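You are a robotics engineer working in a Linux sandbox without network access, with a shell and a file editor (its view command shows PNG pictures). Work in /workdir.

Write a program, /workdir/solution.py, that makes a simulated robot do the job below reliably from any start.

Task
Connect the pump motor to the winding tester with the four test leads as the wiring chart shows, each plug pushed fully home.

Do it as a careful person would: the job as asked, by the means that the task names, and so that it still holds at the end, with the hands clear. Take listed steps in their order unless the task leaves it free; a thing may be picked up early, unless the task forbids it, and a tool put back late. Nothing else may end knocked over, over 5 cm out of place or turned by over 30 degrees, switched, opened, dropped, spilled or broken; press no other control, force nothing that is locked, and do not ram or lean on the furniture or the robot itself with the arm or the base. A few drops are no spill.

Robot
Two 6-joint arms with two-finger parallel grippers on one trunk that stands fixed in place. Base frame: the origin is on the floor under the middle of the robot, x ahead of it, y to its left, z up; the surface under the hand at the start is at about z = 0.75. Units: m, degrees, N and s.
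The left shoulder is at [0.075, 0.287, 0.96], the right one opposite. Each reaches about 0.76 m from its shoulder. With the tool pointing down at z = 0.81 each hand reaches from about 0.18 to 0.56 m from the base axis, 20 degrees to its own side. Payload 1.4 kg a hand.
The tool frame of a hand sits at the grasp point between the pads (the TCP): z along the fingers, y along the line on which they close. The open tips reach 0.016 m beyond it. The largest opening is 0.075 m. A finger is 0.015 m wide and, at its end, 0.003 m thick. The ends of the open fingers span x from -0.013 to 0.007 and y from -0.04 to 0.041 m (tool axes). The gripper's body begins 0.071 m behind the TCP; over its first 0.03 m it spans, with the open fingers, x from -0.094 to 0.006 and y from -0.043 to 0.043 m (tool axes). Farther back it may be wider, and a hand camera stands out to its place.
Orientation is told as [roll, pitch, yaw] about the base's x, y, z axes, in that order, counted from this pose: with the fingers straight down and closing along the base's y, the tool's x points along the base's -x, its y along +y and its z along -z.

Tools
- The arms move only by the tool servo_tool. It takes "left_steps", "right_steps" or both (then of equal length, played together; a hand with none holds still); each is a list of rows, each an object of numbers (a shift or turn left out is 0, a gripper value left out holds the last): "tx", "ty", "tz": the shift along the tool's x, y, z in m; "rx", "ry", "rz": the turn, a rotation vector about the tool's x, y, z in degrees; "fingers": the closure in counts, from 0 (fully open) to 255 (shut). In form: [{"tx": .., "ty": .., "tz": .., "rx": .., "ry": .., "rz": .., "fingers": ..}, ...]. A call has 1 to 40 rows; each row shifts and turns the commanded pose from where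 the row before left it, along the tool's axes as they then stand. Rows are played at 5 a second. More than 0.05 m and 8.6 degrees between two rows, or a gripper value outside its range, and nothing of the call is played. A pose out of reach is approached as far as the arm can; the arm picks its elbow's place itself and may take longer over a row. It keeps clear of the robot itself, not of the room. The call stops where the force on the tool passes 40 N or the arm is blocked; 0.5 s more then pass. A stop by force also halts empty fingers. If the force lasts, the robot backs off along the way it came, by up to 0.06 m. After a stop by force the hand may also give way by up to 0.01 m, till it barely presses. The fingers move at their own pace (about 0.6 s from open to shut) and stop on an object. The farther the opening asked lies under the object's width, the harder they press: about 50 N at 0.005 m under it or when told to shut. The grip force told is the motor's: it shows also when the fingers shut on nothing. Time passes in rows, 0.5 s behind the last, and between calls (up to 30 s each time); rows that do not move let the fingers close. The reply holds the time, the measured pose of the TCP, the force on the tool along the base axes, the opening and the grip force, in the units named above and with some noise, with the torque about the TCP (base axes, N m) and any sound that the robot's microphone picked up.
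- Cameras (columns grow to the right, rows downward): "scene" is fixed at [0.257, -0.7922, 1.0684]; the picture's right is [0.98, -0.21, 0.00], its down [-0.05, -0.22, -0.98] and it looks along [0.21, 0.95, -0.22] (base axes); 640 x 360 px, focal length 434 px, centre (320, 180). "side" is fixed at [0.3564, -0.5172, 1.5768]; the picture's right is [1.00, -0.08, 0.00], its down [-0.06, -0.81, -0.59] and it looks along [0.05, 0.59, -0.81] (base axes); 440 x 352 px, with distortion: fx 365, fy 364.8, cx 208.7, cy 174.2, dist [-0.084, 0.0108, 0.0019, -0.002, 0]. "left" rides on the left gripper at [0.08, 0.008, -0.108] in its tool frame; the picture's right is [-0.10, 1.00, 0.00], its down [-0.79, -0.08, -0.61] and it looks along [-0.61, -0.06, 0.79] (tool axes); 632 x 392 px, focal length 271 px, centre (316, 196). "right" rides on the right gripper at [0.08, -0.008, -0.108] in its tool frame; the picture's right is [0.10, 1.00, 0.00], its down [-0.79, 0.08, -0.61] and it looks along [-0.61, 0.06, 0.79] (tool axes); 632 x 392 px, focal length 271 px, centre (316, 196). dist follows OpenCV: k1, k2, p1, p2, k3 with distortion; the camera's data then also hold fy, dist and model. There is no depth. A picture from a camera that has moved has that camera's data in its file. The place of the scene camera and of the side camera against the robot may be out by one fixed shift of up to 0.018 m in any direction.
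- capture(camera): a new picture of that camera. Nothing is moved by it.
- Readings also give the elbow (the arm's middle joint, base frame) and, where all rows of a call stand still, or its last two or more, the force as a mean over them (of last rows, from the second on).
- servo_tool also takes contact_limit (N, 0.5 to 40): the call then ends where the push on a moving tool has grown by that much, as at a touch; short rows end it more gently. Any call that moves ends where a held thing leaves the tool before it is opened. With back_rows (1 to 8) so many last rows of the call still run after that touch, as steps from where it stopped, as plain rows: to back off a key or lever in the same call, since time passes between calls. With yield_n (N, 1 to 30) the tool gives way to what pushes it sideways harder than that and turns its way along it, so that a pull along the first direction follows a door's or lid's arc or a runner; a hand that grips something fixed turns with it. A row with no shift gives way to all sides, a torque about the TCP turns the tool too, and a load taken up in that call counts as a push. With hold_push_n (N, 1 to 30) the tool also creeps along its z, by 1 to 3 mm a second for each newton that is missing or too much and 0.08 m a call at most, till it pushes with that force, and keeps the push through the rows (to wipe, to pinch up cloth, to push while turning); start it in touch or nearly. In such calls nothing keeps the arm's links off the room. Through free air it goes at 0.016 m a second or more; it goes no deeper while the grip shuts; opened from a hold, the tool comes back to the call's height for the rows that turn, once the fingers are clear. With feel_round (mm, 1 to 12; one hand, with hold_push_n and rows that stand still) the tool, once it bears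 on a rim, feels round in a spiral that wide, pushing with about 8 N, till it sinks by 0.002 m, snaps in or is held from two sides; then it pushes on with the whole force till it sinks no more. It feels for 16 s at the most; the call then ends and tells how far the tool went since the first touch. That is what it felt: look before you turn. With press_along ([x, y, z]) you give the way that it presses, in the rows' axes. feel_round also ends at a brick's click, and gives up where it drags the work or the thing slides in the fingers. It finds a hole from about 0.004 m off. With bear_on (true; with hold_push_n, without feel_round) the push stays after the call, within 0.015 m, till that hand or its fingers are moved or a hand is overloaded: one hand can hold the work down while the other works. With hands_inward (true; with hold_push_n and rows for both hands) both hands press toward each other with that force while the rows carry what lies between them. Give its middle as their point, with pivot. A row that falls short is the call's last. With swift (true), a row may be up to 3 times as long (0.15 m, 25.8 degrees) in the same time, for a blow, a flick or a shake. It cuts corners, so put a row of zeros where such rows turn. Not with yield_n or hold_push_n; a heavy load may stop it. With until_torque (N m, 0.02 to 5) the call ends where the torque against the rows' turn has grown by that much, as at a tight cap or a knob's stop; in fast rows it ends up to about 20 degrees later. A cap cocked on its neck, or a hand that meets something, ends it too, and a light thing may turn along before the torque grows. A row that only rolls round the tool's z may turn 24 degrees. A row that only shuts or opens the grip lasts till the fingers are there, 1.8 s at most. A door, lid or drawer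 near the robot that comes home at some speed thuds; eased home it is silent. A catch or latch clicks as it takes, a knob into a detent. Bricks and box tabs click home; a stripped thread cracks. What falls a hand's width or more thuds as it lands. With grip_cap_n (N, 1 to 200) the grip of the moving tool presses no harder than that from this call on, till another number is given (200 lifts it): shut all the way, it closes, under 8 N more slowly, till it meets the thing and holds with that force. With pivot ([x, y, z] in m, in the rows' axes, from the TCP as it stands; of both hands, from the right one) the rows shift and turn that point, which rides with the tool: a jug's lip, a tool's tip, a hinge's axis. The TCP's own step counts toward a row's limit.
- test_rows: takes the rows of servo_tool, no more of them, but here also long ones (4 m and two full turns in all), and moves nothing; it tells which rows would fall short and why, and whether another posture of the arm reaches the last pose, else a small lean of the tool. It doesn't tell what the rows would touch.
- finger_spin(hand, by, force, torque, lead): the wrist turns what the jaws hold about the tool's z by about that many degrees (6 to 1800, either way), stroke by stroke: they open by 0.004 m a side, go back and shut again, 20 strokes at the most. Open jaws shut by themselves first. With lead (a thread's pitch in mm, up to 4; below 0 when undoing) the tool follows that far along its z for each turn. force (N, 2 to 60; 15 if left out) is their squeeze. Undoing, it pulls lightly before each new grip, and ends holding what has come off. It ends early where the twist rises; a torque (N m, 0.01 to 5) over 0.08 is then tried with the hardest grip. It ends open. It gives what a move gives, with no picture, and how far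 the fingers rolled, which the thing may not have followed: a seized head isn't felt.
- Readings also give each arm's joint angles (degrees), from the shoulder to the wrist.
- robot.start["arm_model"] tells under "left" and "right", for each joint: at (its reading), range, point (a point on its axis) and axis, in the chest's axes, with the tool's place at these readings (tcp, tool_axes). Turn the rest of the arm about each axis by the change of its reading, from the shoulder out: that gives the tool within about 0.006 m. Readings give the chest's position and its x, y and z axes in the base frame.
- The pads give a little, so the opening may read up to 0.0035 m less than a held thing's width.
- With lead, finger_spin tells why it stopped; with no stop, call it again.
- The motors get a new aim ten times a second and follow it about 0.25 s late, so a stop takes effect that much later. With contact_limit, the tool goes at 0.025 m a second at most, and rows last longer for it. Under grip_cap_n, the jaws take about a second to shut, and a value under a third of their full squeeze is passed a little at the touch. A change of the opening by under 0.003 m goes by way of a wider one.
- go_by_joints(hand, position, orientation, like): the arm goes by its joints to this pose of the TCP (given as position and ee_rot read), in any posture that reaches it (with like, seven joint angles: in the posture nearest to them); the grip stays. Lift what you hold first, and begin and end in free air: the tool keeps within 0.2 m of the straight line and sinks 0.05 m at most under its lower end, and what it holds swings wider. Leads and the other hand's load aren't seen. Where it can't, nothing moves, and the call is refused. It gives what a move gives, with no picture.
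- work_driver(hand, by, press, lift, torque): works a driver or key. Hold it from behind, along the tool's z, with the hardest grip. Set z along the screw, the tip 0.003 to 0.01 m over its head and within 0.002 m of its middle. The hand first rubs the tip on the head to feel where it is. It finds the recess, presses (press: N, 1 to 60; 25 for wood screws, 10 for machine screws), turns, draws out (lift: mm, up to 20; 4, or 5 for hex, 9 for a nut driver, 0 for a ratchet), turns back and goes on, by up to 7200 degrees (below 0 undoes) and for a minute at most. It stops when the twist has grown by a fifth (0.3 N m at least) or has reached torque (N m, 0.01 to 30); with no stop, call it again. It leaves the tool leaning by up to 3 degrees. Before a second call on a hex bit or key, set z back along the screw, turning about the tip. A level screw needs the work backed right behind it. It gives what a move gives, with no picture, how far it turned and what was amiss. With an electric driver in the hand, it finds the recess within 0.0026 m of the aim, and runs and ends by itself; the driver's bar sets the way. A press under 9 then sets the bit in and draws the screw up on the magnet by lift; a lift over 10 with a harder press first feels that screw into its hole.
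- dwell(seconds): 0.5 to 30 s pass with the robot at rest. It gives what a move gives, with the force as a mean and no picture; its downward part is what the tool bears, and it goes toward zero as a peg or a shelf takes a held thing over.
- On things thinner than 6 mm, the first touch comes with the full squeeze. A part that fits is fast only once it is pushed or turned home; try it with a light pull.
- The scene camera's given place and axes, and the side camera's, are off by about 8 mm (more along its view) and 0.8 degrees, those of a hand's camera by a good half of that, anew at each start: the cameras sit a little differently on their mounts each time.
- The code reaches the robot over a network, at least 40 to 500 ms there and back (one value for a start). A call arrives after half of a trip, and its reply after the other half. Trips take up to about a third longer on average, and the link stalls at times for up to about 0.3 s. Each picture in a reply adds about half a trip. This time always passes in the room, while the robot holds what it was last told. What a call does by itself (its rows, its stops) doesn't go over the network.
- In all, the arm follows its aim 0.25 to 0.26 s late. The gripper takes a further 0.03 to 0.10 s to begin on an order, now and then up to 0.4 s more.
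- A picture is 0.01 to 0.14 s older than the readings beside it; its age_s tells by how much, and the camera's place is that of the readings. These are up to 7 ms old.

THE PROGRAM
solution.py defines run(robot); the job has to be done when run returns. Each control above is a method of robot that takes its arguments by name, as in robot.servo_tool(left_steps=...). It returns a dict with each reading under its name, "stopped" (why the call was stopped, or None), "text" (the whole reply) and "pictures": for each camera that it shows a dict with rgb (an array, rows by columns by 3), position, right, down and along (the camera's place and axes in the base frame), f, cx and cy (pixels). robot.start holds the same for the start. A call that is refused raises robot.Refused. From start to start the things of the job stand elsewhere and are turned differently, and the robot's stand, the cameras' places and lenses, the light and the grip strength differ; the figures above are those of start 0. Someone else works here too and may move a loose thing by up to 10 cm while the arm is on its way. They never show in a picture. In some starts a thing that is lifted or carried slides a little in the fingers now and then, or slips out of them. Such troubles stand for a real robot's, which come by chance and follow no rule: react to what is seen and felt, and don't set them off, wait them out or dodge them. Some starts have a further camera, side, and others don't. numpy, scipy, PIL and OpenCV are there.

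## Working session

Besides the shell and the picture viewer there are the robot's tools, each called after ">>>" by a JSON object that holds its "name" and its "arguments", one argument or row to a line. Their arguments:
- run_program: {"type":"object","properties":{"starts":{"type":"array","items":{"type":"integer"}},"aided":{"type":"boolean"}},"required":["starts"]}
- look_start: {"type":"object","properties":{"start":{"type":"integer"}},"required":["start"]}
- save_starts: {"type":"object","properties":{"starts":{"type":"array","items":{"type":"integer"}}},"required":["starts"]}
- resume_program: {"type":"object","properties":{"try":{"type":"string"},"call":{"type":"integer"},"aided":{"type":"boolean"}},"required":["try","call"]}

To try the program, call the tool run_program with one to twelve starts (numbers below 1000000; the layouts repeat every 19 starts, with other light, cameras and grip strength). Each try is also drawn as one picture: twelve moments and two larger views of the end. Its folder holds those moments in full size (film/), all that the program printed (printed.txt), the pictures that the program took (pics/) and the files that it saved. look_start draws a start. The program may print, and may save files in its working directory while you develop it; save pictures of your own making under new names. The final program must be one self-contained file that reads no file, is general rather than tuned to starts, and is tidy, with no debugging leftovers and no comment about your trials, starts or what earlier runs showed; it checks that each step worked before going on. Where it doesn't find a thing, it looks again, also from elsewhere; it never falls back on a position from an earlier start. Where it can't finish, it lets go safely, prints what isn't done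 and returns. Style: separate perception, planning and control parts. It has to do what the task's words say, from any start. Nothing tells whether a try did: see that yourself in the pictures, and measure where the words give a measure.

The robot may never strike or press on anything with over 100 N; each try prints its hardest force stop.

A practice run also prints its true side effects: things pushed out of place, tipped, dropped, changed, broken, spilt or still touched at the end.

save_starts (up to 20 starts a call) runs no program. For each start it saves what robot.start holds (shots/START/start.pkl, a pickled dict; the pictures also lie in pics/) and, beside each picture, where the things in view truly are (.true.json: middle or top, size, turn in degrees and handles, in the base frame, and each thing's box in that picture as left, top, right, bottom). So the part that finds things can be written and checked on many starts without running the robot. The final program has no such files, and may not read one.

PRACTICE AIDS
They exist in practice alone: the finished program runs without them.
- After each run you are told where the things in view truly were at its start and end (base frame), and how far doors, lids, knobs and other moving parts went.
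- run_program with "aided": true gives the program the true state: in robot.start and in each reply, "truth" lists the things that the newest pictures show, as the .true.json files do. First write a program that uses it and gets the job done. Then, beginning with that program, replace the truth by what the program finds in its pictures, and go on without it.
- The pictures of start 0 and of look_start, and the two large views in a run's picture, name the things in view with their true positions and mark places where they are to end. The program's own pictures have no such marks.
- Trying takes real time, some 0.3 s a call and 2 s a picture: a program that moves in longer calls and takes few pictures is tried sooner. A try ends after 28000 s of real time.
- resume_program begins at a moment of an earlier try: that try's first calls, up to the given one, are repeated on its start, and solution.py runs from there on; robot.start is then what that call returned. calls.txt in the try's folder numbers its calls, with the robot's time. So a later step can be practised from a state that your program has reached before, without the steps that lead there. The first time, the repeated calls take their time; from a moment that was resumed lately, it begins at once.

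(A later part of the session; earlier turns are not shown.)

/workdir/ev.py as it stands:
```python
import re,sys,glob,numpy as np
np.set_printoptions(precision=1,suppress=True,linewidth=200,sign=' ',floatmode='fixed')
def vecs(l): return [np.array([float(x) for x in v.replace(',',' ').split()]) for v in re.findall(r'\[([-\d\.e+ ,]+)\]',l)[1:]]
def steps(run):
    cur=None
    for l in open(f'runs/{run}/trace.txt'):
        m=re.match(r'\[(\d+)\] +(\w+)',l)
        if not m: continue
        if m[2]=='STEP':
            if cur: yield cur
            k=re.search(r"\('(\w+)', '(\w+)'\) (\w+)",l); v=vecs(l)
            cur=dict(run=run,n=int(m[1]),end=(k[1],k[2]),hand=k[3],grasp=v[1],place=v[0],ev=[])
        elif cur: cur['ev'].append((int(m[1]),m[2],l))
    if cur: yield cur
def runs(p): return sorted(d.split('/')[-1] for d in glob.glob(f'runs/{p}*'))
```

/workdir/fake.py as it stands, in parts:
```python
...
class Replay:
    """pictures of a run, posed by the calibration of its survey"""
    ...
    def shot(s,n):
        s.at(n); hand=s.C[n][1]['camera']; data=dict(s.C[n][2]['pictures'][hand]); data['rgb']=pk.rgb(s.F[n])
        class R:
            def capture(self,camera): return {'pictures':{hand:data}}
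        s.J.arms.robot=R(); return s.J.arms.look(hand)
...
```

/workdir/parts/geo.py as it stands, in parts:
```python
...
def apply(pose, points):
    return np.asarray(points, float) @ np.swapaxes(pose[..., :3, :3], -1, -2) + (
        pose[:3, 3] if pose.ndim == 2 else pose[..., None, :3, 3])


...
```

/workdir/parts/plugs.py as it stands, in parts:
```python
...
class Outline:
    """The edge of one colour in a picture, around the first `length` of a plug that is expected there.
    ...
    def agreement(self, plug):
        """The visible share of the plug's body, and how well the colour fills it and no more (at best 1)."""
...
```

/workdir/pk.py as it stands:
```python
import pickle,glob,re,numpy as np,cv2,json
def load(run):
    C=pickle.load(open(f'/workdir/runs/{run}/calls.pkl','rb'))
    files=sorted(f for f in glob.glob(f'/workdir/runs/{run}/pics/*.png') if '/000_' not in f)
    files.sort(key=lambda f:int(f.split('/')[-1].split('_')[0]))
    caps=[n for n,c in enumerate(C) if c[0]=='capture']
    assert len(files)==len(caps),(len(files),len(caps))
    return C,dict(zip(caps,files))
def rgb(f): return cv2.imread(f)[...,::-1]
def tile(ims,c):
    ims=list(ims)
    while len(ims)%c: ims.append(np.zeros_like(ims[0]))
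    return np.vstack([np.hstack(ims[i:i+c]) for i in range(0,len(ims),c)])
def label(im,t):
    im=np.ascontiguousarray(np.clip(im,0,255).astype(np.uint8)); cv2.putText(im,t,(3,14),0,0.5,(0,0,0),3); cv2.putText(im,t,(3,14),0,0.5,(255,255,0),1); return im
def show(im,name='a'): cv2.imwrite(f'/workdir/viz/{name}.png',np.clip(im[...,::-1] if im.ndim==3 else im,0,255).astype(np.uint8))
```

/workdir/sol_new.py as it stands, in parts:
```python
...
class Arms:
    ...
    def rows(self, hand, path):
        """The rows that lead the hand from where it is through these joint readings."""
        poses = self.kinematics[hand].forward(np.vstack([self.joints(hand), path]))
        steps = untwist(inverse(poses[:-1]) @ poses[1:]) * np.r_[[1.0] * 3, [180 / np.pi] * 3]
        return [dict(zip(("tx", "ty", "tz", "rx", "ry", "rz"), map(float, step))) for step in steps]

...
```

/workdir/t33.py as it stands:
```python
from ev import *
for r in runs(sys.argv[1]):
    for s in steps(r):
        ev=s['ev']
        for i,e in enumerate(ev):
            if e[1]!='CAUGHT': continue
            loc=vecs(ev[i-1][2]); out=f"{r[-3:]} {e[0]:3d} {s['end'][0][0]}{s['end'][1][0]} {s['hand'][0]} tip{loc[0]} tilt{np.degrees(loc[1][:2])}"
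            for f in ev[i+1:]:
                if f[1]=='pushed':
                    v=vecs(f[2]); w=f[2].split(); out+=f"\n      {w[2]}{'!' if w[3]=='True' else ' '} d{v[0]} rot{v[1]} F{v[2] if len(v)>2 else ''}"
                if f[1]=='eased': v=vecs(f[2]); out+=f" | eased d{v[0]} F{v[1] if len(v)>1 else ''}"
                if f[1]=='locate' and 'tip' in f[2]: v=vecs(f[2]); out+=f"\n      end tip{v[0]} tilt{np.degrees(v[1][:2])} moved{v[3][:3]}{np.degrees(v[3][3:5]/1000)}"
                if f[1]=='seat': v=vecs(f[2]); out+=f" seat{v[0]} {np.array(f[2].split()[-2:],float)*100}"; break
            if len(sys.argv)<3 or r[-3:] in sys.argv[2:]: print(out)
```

View /workdir/viz/a.png

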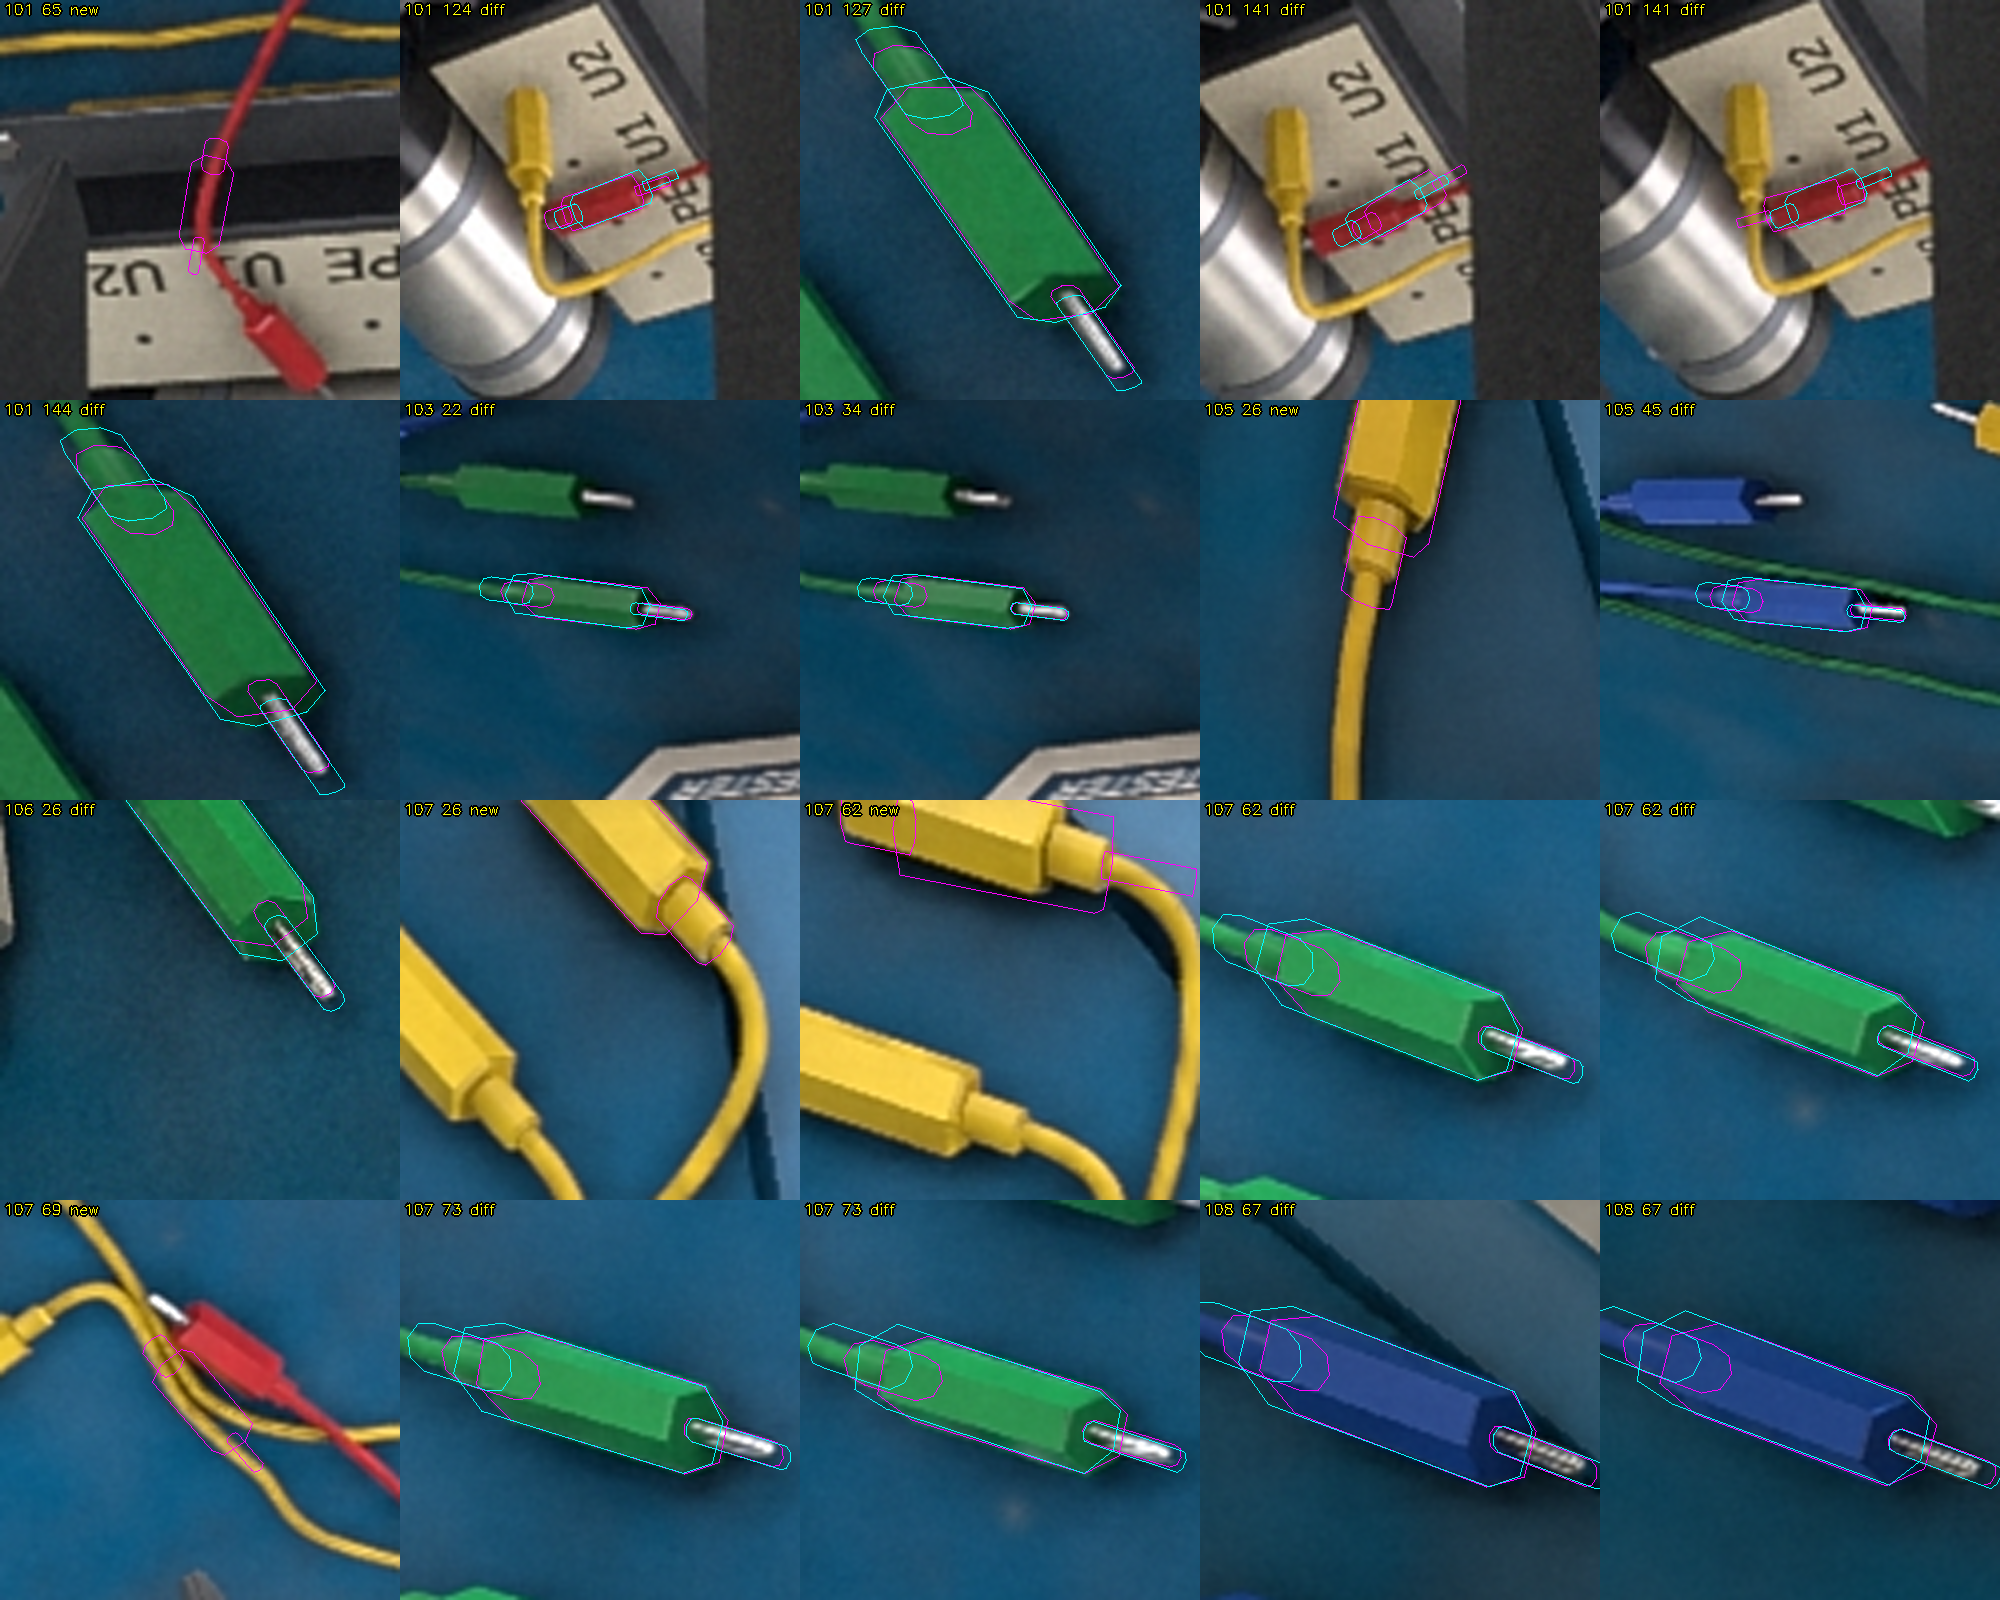

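```bash
cd /workdir && cat > t44.py <<'EOF'
from fake import *
O=pickle.load(open('t42.pkl','rb')); rows=[]; cache={}
for run,m,k,c,r,T in O:
    for b,sb in r[1]:
        if b[0,3]>0.5: continue
        if cache.get('k')!=(run,m): cache.update(k=(run,m),p=Replay(run).shot(m))
        vis,ag=Outline(cache['p'],c,b).agreement(b)
        d=min([np.linalg.norm((np.array(t['centre'])-apply(b,-0.009*Z))[:2]) for t in T]+[1])
        rows.append((ag,vis,sb,d,run[-3:],m,k,c))
a=np.array([r[:4] for r in rows]); true=a[:,3]<0.02
print(true.sum(),(~true).sum(),np.percentile(a[true,0],[0,1,2,5,10,50]),np.percentile(a[true,2],[0,1,2,5,10,50]))
for r in sorted(rows):
    if r[3]>0.02 or r[0]<0.88: print(np.round(r[:4],3),*r[4:])
EOF
python3 t44.py
```

```text
816 8 [0.69509628 0.8272049  0.87904568 0.93845026 0.95152189 0.98448666] [0.90775059 0.95823172 1.05443378 1.22865988 1.41489933 1.56383008]
[0.695 0.996 0.991 0.005] 109 56 STEP yellow
[0.703 1.    0.949 0.228] 101 65 STEP red
[0.713 1.    0.907 0.28 ] 101 141 STEP red
[0.716 1.    1.03  0.004] 109 68 STEP yellow
[0.73  0.908 0.942 0.087] 107 69 STEP yellow
[0.748 1.    1.096 0.005] 109 79 STEP yellow
[0.758 1.    0.976 0.007] 111 117 STEP yellow
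[0.795 1.    1.145 0.035] 111 82 STEP yellow
[0.804 1.    1.192 0.008] 111 132 hover yellow
[0.809 1.    1.237 0.009] 111 121 hover yellow
[0.819 1.    1.093 0.021] 107 62 hover yellow
[0.826 1.    1.215 0.004] 109 80 STEP yellow
[0.827 1.    1.235 0.006] 109 56 STEP yellow
[0.827 1.    1.23  0.003] 109 57 STEP yellow
[0.829 1.    1.258 0.006] 109 68 STEP yellow
[0.829 1.    1.12  0.006] 111 128 STEP yellow
[0.831 1.    1.201 0.004] 109 57 STEP yellow
[0.837 1.    0.979 0.3  ] 101 141 STEP red
[0.84  1.    1.2   0.005] 109 80 STEP yellow
[0.842 1.    1.2   0.002] 109 69 STEP yellow
[0.844 1.    1.231 0.003] 109 69 STEP yellow
[0.845 1.    1.284 0.006] 109 79 STEP yellow
[0.857 1.    1.111 0.3  ] 101 124 STEP red
[0.858 0.936 0.912 0.137] 111 81 STEP yellow
[0.867 0.852 0.958 0.011] 111 117 STEP yellow
```

```bash
cd /workdir && cat > t45.py <<'EOF'
from ev import *
for r in runs(sys.argv[1]):
    o=''
    for s in steps(r):
        E=s['ev']
        for i,e in enumerate(E):
            if e[1]=='touch':
                k=0; st=''
                for x in E[:i][::-1]:
                    if x[1]!='servo' or 'contact_limit' not in x[2]: break
                    st=('S' if 'touch' in x[2].split(')]')[-1] or 'grow' in x[2].split(')]')[-1] or 'contact' in x[2].split(')]')[-1] else 'a')+st
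                o+=f" {s['hand'][0]}{int(s['grasp'][0])}:{vecs(e[2])[0][2]:.1f}{st}"
    print(r[-3:],o[:330])
EOF
python3 t45.py 012; grep -m3 -B3 -A4 "touch" runs/012_start100/trace.txt | cut -c1-330 | head -30; python3 t33.py 012 100 107 108 | cut -c1-220
```

```text
100  l33:2.6aa l33:4.0aa l33:2.7a
101  r27:3.7a l33:3.4a l33:5.7aa l33:5.5aa l33:4.6a
102  l33:8.3aa l33:7.4aa l33:8.3aa l33:8.3aa l33:2.9a l33:4.4a l33:4.5a
103  l33:6.0aaa l33:8.8aa l33:5.8aa l33:8.4aa r33:5.4a r33:5.4a r27:4.8a r30:3.4a r30:5.2a r30:5.2a l30:4.1aa r33:4.2a l33:5.4a l33:5.4a l33:5.6a r15:4.4a r15:3.2a r30:4.3a
104  l33:6.1aa l33:6.1aa l33:6.3aa l33:6.0aa l33:3.8a l33:6.1aa l33:3.8aa l33:4.5aa
105  l33:6.8aa l33:6.9aa l33:6.9aa l33:6.8aa l33:8.4aa l33:7.9aa l33:6.9aa l33:6.8aa l33:7.0aa l33:6.8aa r27:2.9a l15:1.9a r30:1.8a l15:1.9a l15:2.1a l15:1.9a l15:2.1a l15:1.8a l15:2.3a l15:2.2a l15:2.4a l15:2.4a l15:2.0a l15:2.1a l15:2.2a l15:2.0a r27:1.8a
106  l33:2.3aa l33:3.1aa l33:2.9a
107  l33:4.0aa l33:7.1aa l33:7.5aa l33:5.9aa l33:5.6aa l33:7.5aa l33:7.3a l15:4.6a l33:6.5aaa l15:4.4a l33:8.8aa l30:5.0a l30:4.9a r30:2.9a l33:4.2aa
108  l33:3.7a l33:3.1a l33:2.4a
109  l33:2.9a l33:6.2aa l33:7.0aa l33:11.3aa l33:10.2aa l33:3.9a l33:3.4a
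110  l33:5.9aa l33:6.3aa l33:6.4aa l33:6.1aa l33:1.3a l33:5.4aaa l33:2.6a l33:2.5a
111  l33:4.0a l33:3.6aa l15:7.0a l15:4.3a l33:3.4a
[27]   servo ['left'] 1  t 31.1 [([0.3546, 0.1557, 0.7863], [-0.3, 0.1, 1.2], 0.0301)]  
[28]   servo ['left'] 4 {'contact_limit': 14} t 32.8 [([0.3545, 0.1538, 0.7721], [-0.6, 1.4, 0.4], 0.0301)] stopped in row 4 (left hand): the force on the tool changed by as much as was asked; the commanded p 
[29]   servo ['left'] 2 {'contact_limit': 14} t 33.8 [([0.3542, 0.1542, 0.7705], [-1.0, 3.4, 8.5], 0.0301)]  
[29] touch [-0.653  -1.1725  2.6091]
[30]   servo ['left'] 1  t 34.8 [([0.3576, 0.1537, 0.7704], [0.4, 2.1, 6.5], 0.0136)]  
[31]   servo ['left'] 4  t 36.1 [([0.3549, 0.1525, 0.813], [0.7, 0.4, -1.9], 0.0136)]  
[32]   servo ['left'] 21  t 41.5 [([0.4978, 0.2322, 0.8607], [-0.6, 0.5, 0.2], 0.0136)]  
[33]   servo ['right'] 21  t 46.8 [([0.4734, 0.1189, 0.8457], [-3.0, -3.0, 1.4], 0.001)]  
--
[65]   servo ['left'] 1  t 82.7 [([0.3038, 0.1608, 0.7865], [0.2, 0.8, 0.3], 0.0304)]  ['stops so far: 1']
[66]   servo ['left'] 4 {'contact_limit': 14} t 84.5 [([0.3034, 0.16, 0.774], [2.0, 1.5, 0.3], 0.0304)] stopped in row 4 (left hand): the force on the tool changed by as much as was asked; the commanded p ['stops so far: 1']
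[67]   servo ['left'] 2 {'contact_limit': 14} t 85.4 [([0.3034, 0.1601, 0.7735], [-0.2, 3.7, 7.6], 0.0304)]  ['stops so far: 1']
[67] touch [-0.7835 -0.9148  4.0112]
[68]   servo ['left'] 1  t 86.4 [([0.3034, 0.1589, 0.7734], [0.8, 0.7, 6.1], 0.0136)]  ['stops so far: 1']
[69]   servo ['left'] 4  t 87.8 [([0.3022, 0.1587, 0.8189], [0.1, -0.3, -0.9], 0.0136)]  ['stops so far: 1']
[70]   servo ['left'] 21  t 93.1 [([0.5086, 0.019, 0.8689], [-0.9, 1.1, 0.4], 0.0136)]  ['stops so far: 1']
[71]   servo ['right'] 10  t 96.0 [([0.5496, -0.1207, 0.8839], [-4.3, -0.5, -0.7], 0.0018)]  ['stops so far: 1']
--
[100] hover [ 0.8151 -0.8791  1.0218] 0.8847
[101]   servo ['left'] 1  t 130.7 [([0.4351, 0.1278, 0.7816], [-1.3, 0.3, 0.8], 0.0297)]  ['stops so far: 1']
[102]   servo ['left'] 4 {'contact_limit': 14} t 132.1 [([0.4357, 0.1274, 0.7679], [-2.3, 1.4, 5.1], 0.0297)]  ['stops so far: 1']
[102] touch [-0.0137 -0.6573  2.6562]
[103]   servo ['left'] 1  t 133.1 [([0.4366, 0.1275, 0.768], [0.0, 1.2, 2.7], 0.014)]  ['stops so far: 1']
[104]   servo ['left'] 4  t 134.4 [([0.4368, 0.1285, 0.8135], [1.1, -0.1, -1.4], 0.014)]  ['stops so far: 1']
[105]   servo ['left'] 23  t 140.5 [([0.4971, 0.1936, 0.8593], [0.2, 0.5, 0.3], 0.014)]  ['stops so far: 1']
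[106]   servo ['right'] 21  t 146.1 [([0.4722, 0.0832, 0.8484], [-1.9, -1.4, 0.1], 0.0032)]  ['stops so far: 1']
100  45 rm l tip[ 0.6  0.1 -2.7] tilt[-0.5 -0.6]
      10  d[-3.3  0.5 -5.0] rot[ 0.1  0.6 -0.1] F[ 5.5 -0.4  3.2]
      17  d[ -7.4   1.9 -13.3] rot[ 0.0  1.1 -0.2] F[ 8.3 -1.1  6.7]
      23  d[ -9.5   2.6 -18.8] rot[-0.2  0.4 -0.2] F[10.7 -1.6 11.8]
      28! d[-11.9   2.8 -26.4] rot[-0.5  0.8 -0.2] F[11.4 -1.5 16.6] | eased d[ -2.3   1.0 -14.2] F
      end tip[  0.3   0.2 -14.7] tilt[ 2.5 -1.6] moved[ 0.0  0.1 -2.0][-0.4 -0.0] seat[-0.7 -1.1 -0.3] [ 100.0   97.0]
100  83 rt l tip[-0.8  0.7 -5.0] tilt[-2.9 -0.0]
      10  d[-2.2 -0.2 -7.9] rot[-0.8  0.7 -0.5] F[ 3.2 -1.4  3.9]
      17! d[ -5.3   0.0 -18.0] rot[-0.6  0.7 -0.5] F[ 1.2 -0.5 12.8] | eased d[ -2.1  -1.0 -12.1] F[ 2.9 -0.8 -4.4]
      end tip[ -1.1   0.1 -16.9] tilt[-3.7 -1.6] moved[ 0.1 -0.7  0.7][-6.6  0.3] seat[-0.9 -0.3 -1.4] [ 100.0   99.4]
100 117 ym l tip[-0.4 -0.4 -4.8] tilt[-2.1 -1.9]
      10  d[-1.4  0.0 -8.2] rot[-0.1  1.1 -0.2] F[-0.0 -0.2  8.9]
      17! d[ -4.4   0.0 -16.6] rot[-0.0  1.3 -0.2] F[-4.2  0.4 19.1] | eased d[ -1.1  -0.6 -10.9] F[ 0.2 -0.0  0.5]
      end tip[ -0.3  -0.0 -16.3] tilt[-1.3 -1.4] moved[ 0.1  0.4 -0.2][-2.1  1.4] seat[-0.6 -1.3  0.3] [ 99.9  98.5]
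107  45 rm l tip[-0.2 -0.3 -4.1] tilt[-1.2 -1.3]
      10  d[-2.2 -0.3 -7.8] rot[ 0.2  0.5 -0.4] F[ 3.7 -0.6  5.0]
      17! d[ -6.4  -0.6 -18.3] rot[ 0.3  1.0 -0.4] F[ 4.4 -0.8 10.9] | eased d[ -1.5  -1.3 -11.7] F[ 5.5 -0.5 -4.4]
      end tip[ -0.3  -0.3 -16.1] tilt[-0.6 -1.7] moved[ 0.1  0.4 -0.1][-1.9  1.4] seat[-0.6 -1.2  0.1] [ 100.0   97.2]
107 225 rt r tip[-0.2 -0.4 -4.0] tilt[-0.6  0.8]
      10  d[-1.3  1.7 -8.9] rot[ 0.7  0.5  0.2] F[ 3.9  0.9  4.9]
      17  d[ -3.4   1.5 -15.4] rot[-0.2  0.4  0.2] F[-1.4 -1.4 18.5]
      23! d[ -6.8   0.2 -26.5] rot[-0.8  1.3  0.4] F[ 0.2 -0.6 23.8] | eased d[  0.4   0.1 -14.2] F[-2.8 -0.4  5.8]
      end tip[  1.8   0.2 -16.5] tilt[ 2.7  0.7] moved[-0.3  0.2  0.1][-1.8 -1.2] seat[-0.2  0.2 -2.1] [ 100.0   91.8]
107 271 ym l tip[ 3.1 -0.9 -2.9] tilt[ 3.6  0.1]
      10  d[-2.0 -0.4 -4.5] rot[ 0.1  0.4  0.1] F[-8.0  1.2 16.9]
      17  d[ -5.4   0.0 -11.0] rot[ 0.6  0.6  0.1] F[-5.9  0.9 22.0]
      23  d[ -8.8   2.0 -16.5] rot[ 0.6  0.4  0.2] F[-8.9  1.3 30.5]
      28  d[ 2.4  0.4 -2.6] rot[-0.3 -4.2  1.1] F
      end tip[ 9.3 -0.7 -3.8] tilt[ 8.7 -1.1] moved[ 0.2 -0.9 -0.1][ 4.4  1.3] seat[ 2.0 -0.1  4.2] [ 100.0   83.3]
108  43 rm l tip[ 1.6  0.7 -2.8] tilt[ 0.4 -0.5]
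      10  d[-1.4  1.2 -4.3] rot[ 0.2  0.0 -0.1] F[-2.5  0.6 13.1]
      17  d[ -4.6   3.4 -10.1] rot[ 0.8  0.3  0.1] F[-5.7  1.0 22.8]
      23  d[ -7.4   5.1 -17.5] rot[ 0.5  0.4 -0.1] F[-3.1 -1.0 25.3]
      28  d[ 3.2  0.5 -2.6] rot[-1.9 -4.4  1.0] F[-8.0 -0.3 40.1]
      end tip[ 9.6 -1.1 -2.2] tilt[11.0 -0.7] moved[-0.3 -0.2 -0.5][ 6.8 -1.3] seat[ 0.9 -0.8  0.6] [ 100.0   14.9]
108  95 rm l tip[-2.6 -0.9 -3.9] tilt[-6.0  0.7]
      10  d[-1.8 -0.2 -3.6] rot[ 0.6  0.4 -0.0] F[-0.7  1.2  9.3]
      17  d[-3.9  0.7 -6.7] rot[ 0.8  0.2 -0.1] F[-1.4  0.5 20.8]
      23  d[ -6.0   2.7 -12.0] rot[ 0.9  0.4 -0.1] F[ 0.8 -0.0 25.9]
      28  d[ -3.6   3.0 -19.9] rot[ 0.4 -0.2 -0.1] F[ 2.8 -1.0 27.7] | eased d[  4.0   1.9 -10.4] F[ 1.9 -0.9  1.8]
      end tip[-7.1  1.4 -8.6] tilt[-16.0   1.9] moved[ 0.6  7.3 -4.8][-18.2   0.7] seat[-4.1  4.3 -2.7] [ 100.0   63.1]
108 132 ym l tip[ 0.5  0.1 -4.4] tilt[-1.4  0.1]
      10  d[-2.1 -0.4 -8.0] rot[-0.4  0.9 -0.1] F[ 0.8 -0.4  8.9]
      17  d[ -5.7   0.8 -14.7] rot[-0.0  1.2 -0.2] F[-1.3  0.1 18.7]
      23! d[ -8.6   2.6 -24.2] rot[ 0.2  0.9 -0.1] F[ 0.1 -1.2 23.3] | eased d[ -2.4  -0.3 -11.6] F[-0.3 -0.5  1.8]
      end tip[ -1.4   0.8 -15.9] tilt[-4.4  0.9] moved[-0.5  0.9  0.4][-6.5 -1.5] seat[-0.8  0.0  0.6] [ 97.7  98.8]
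```

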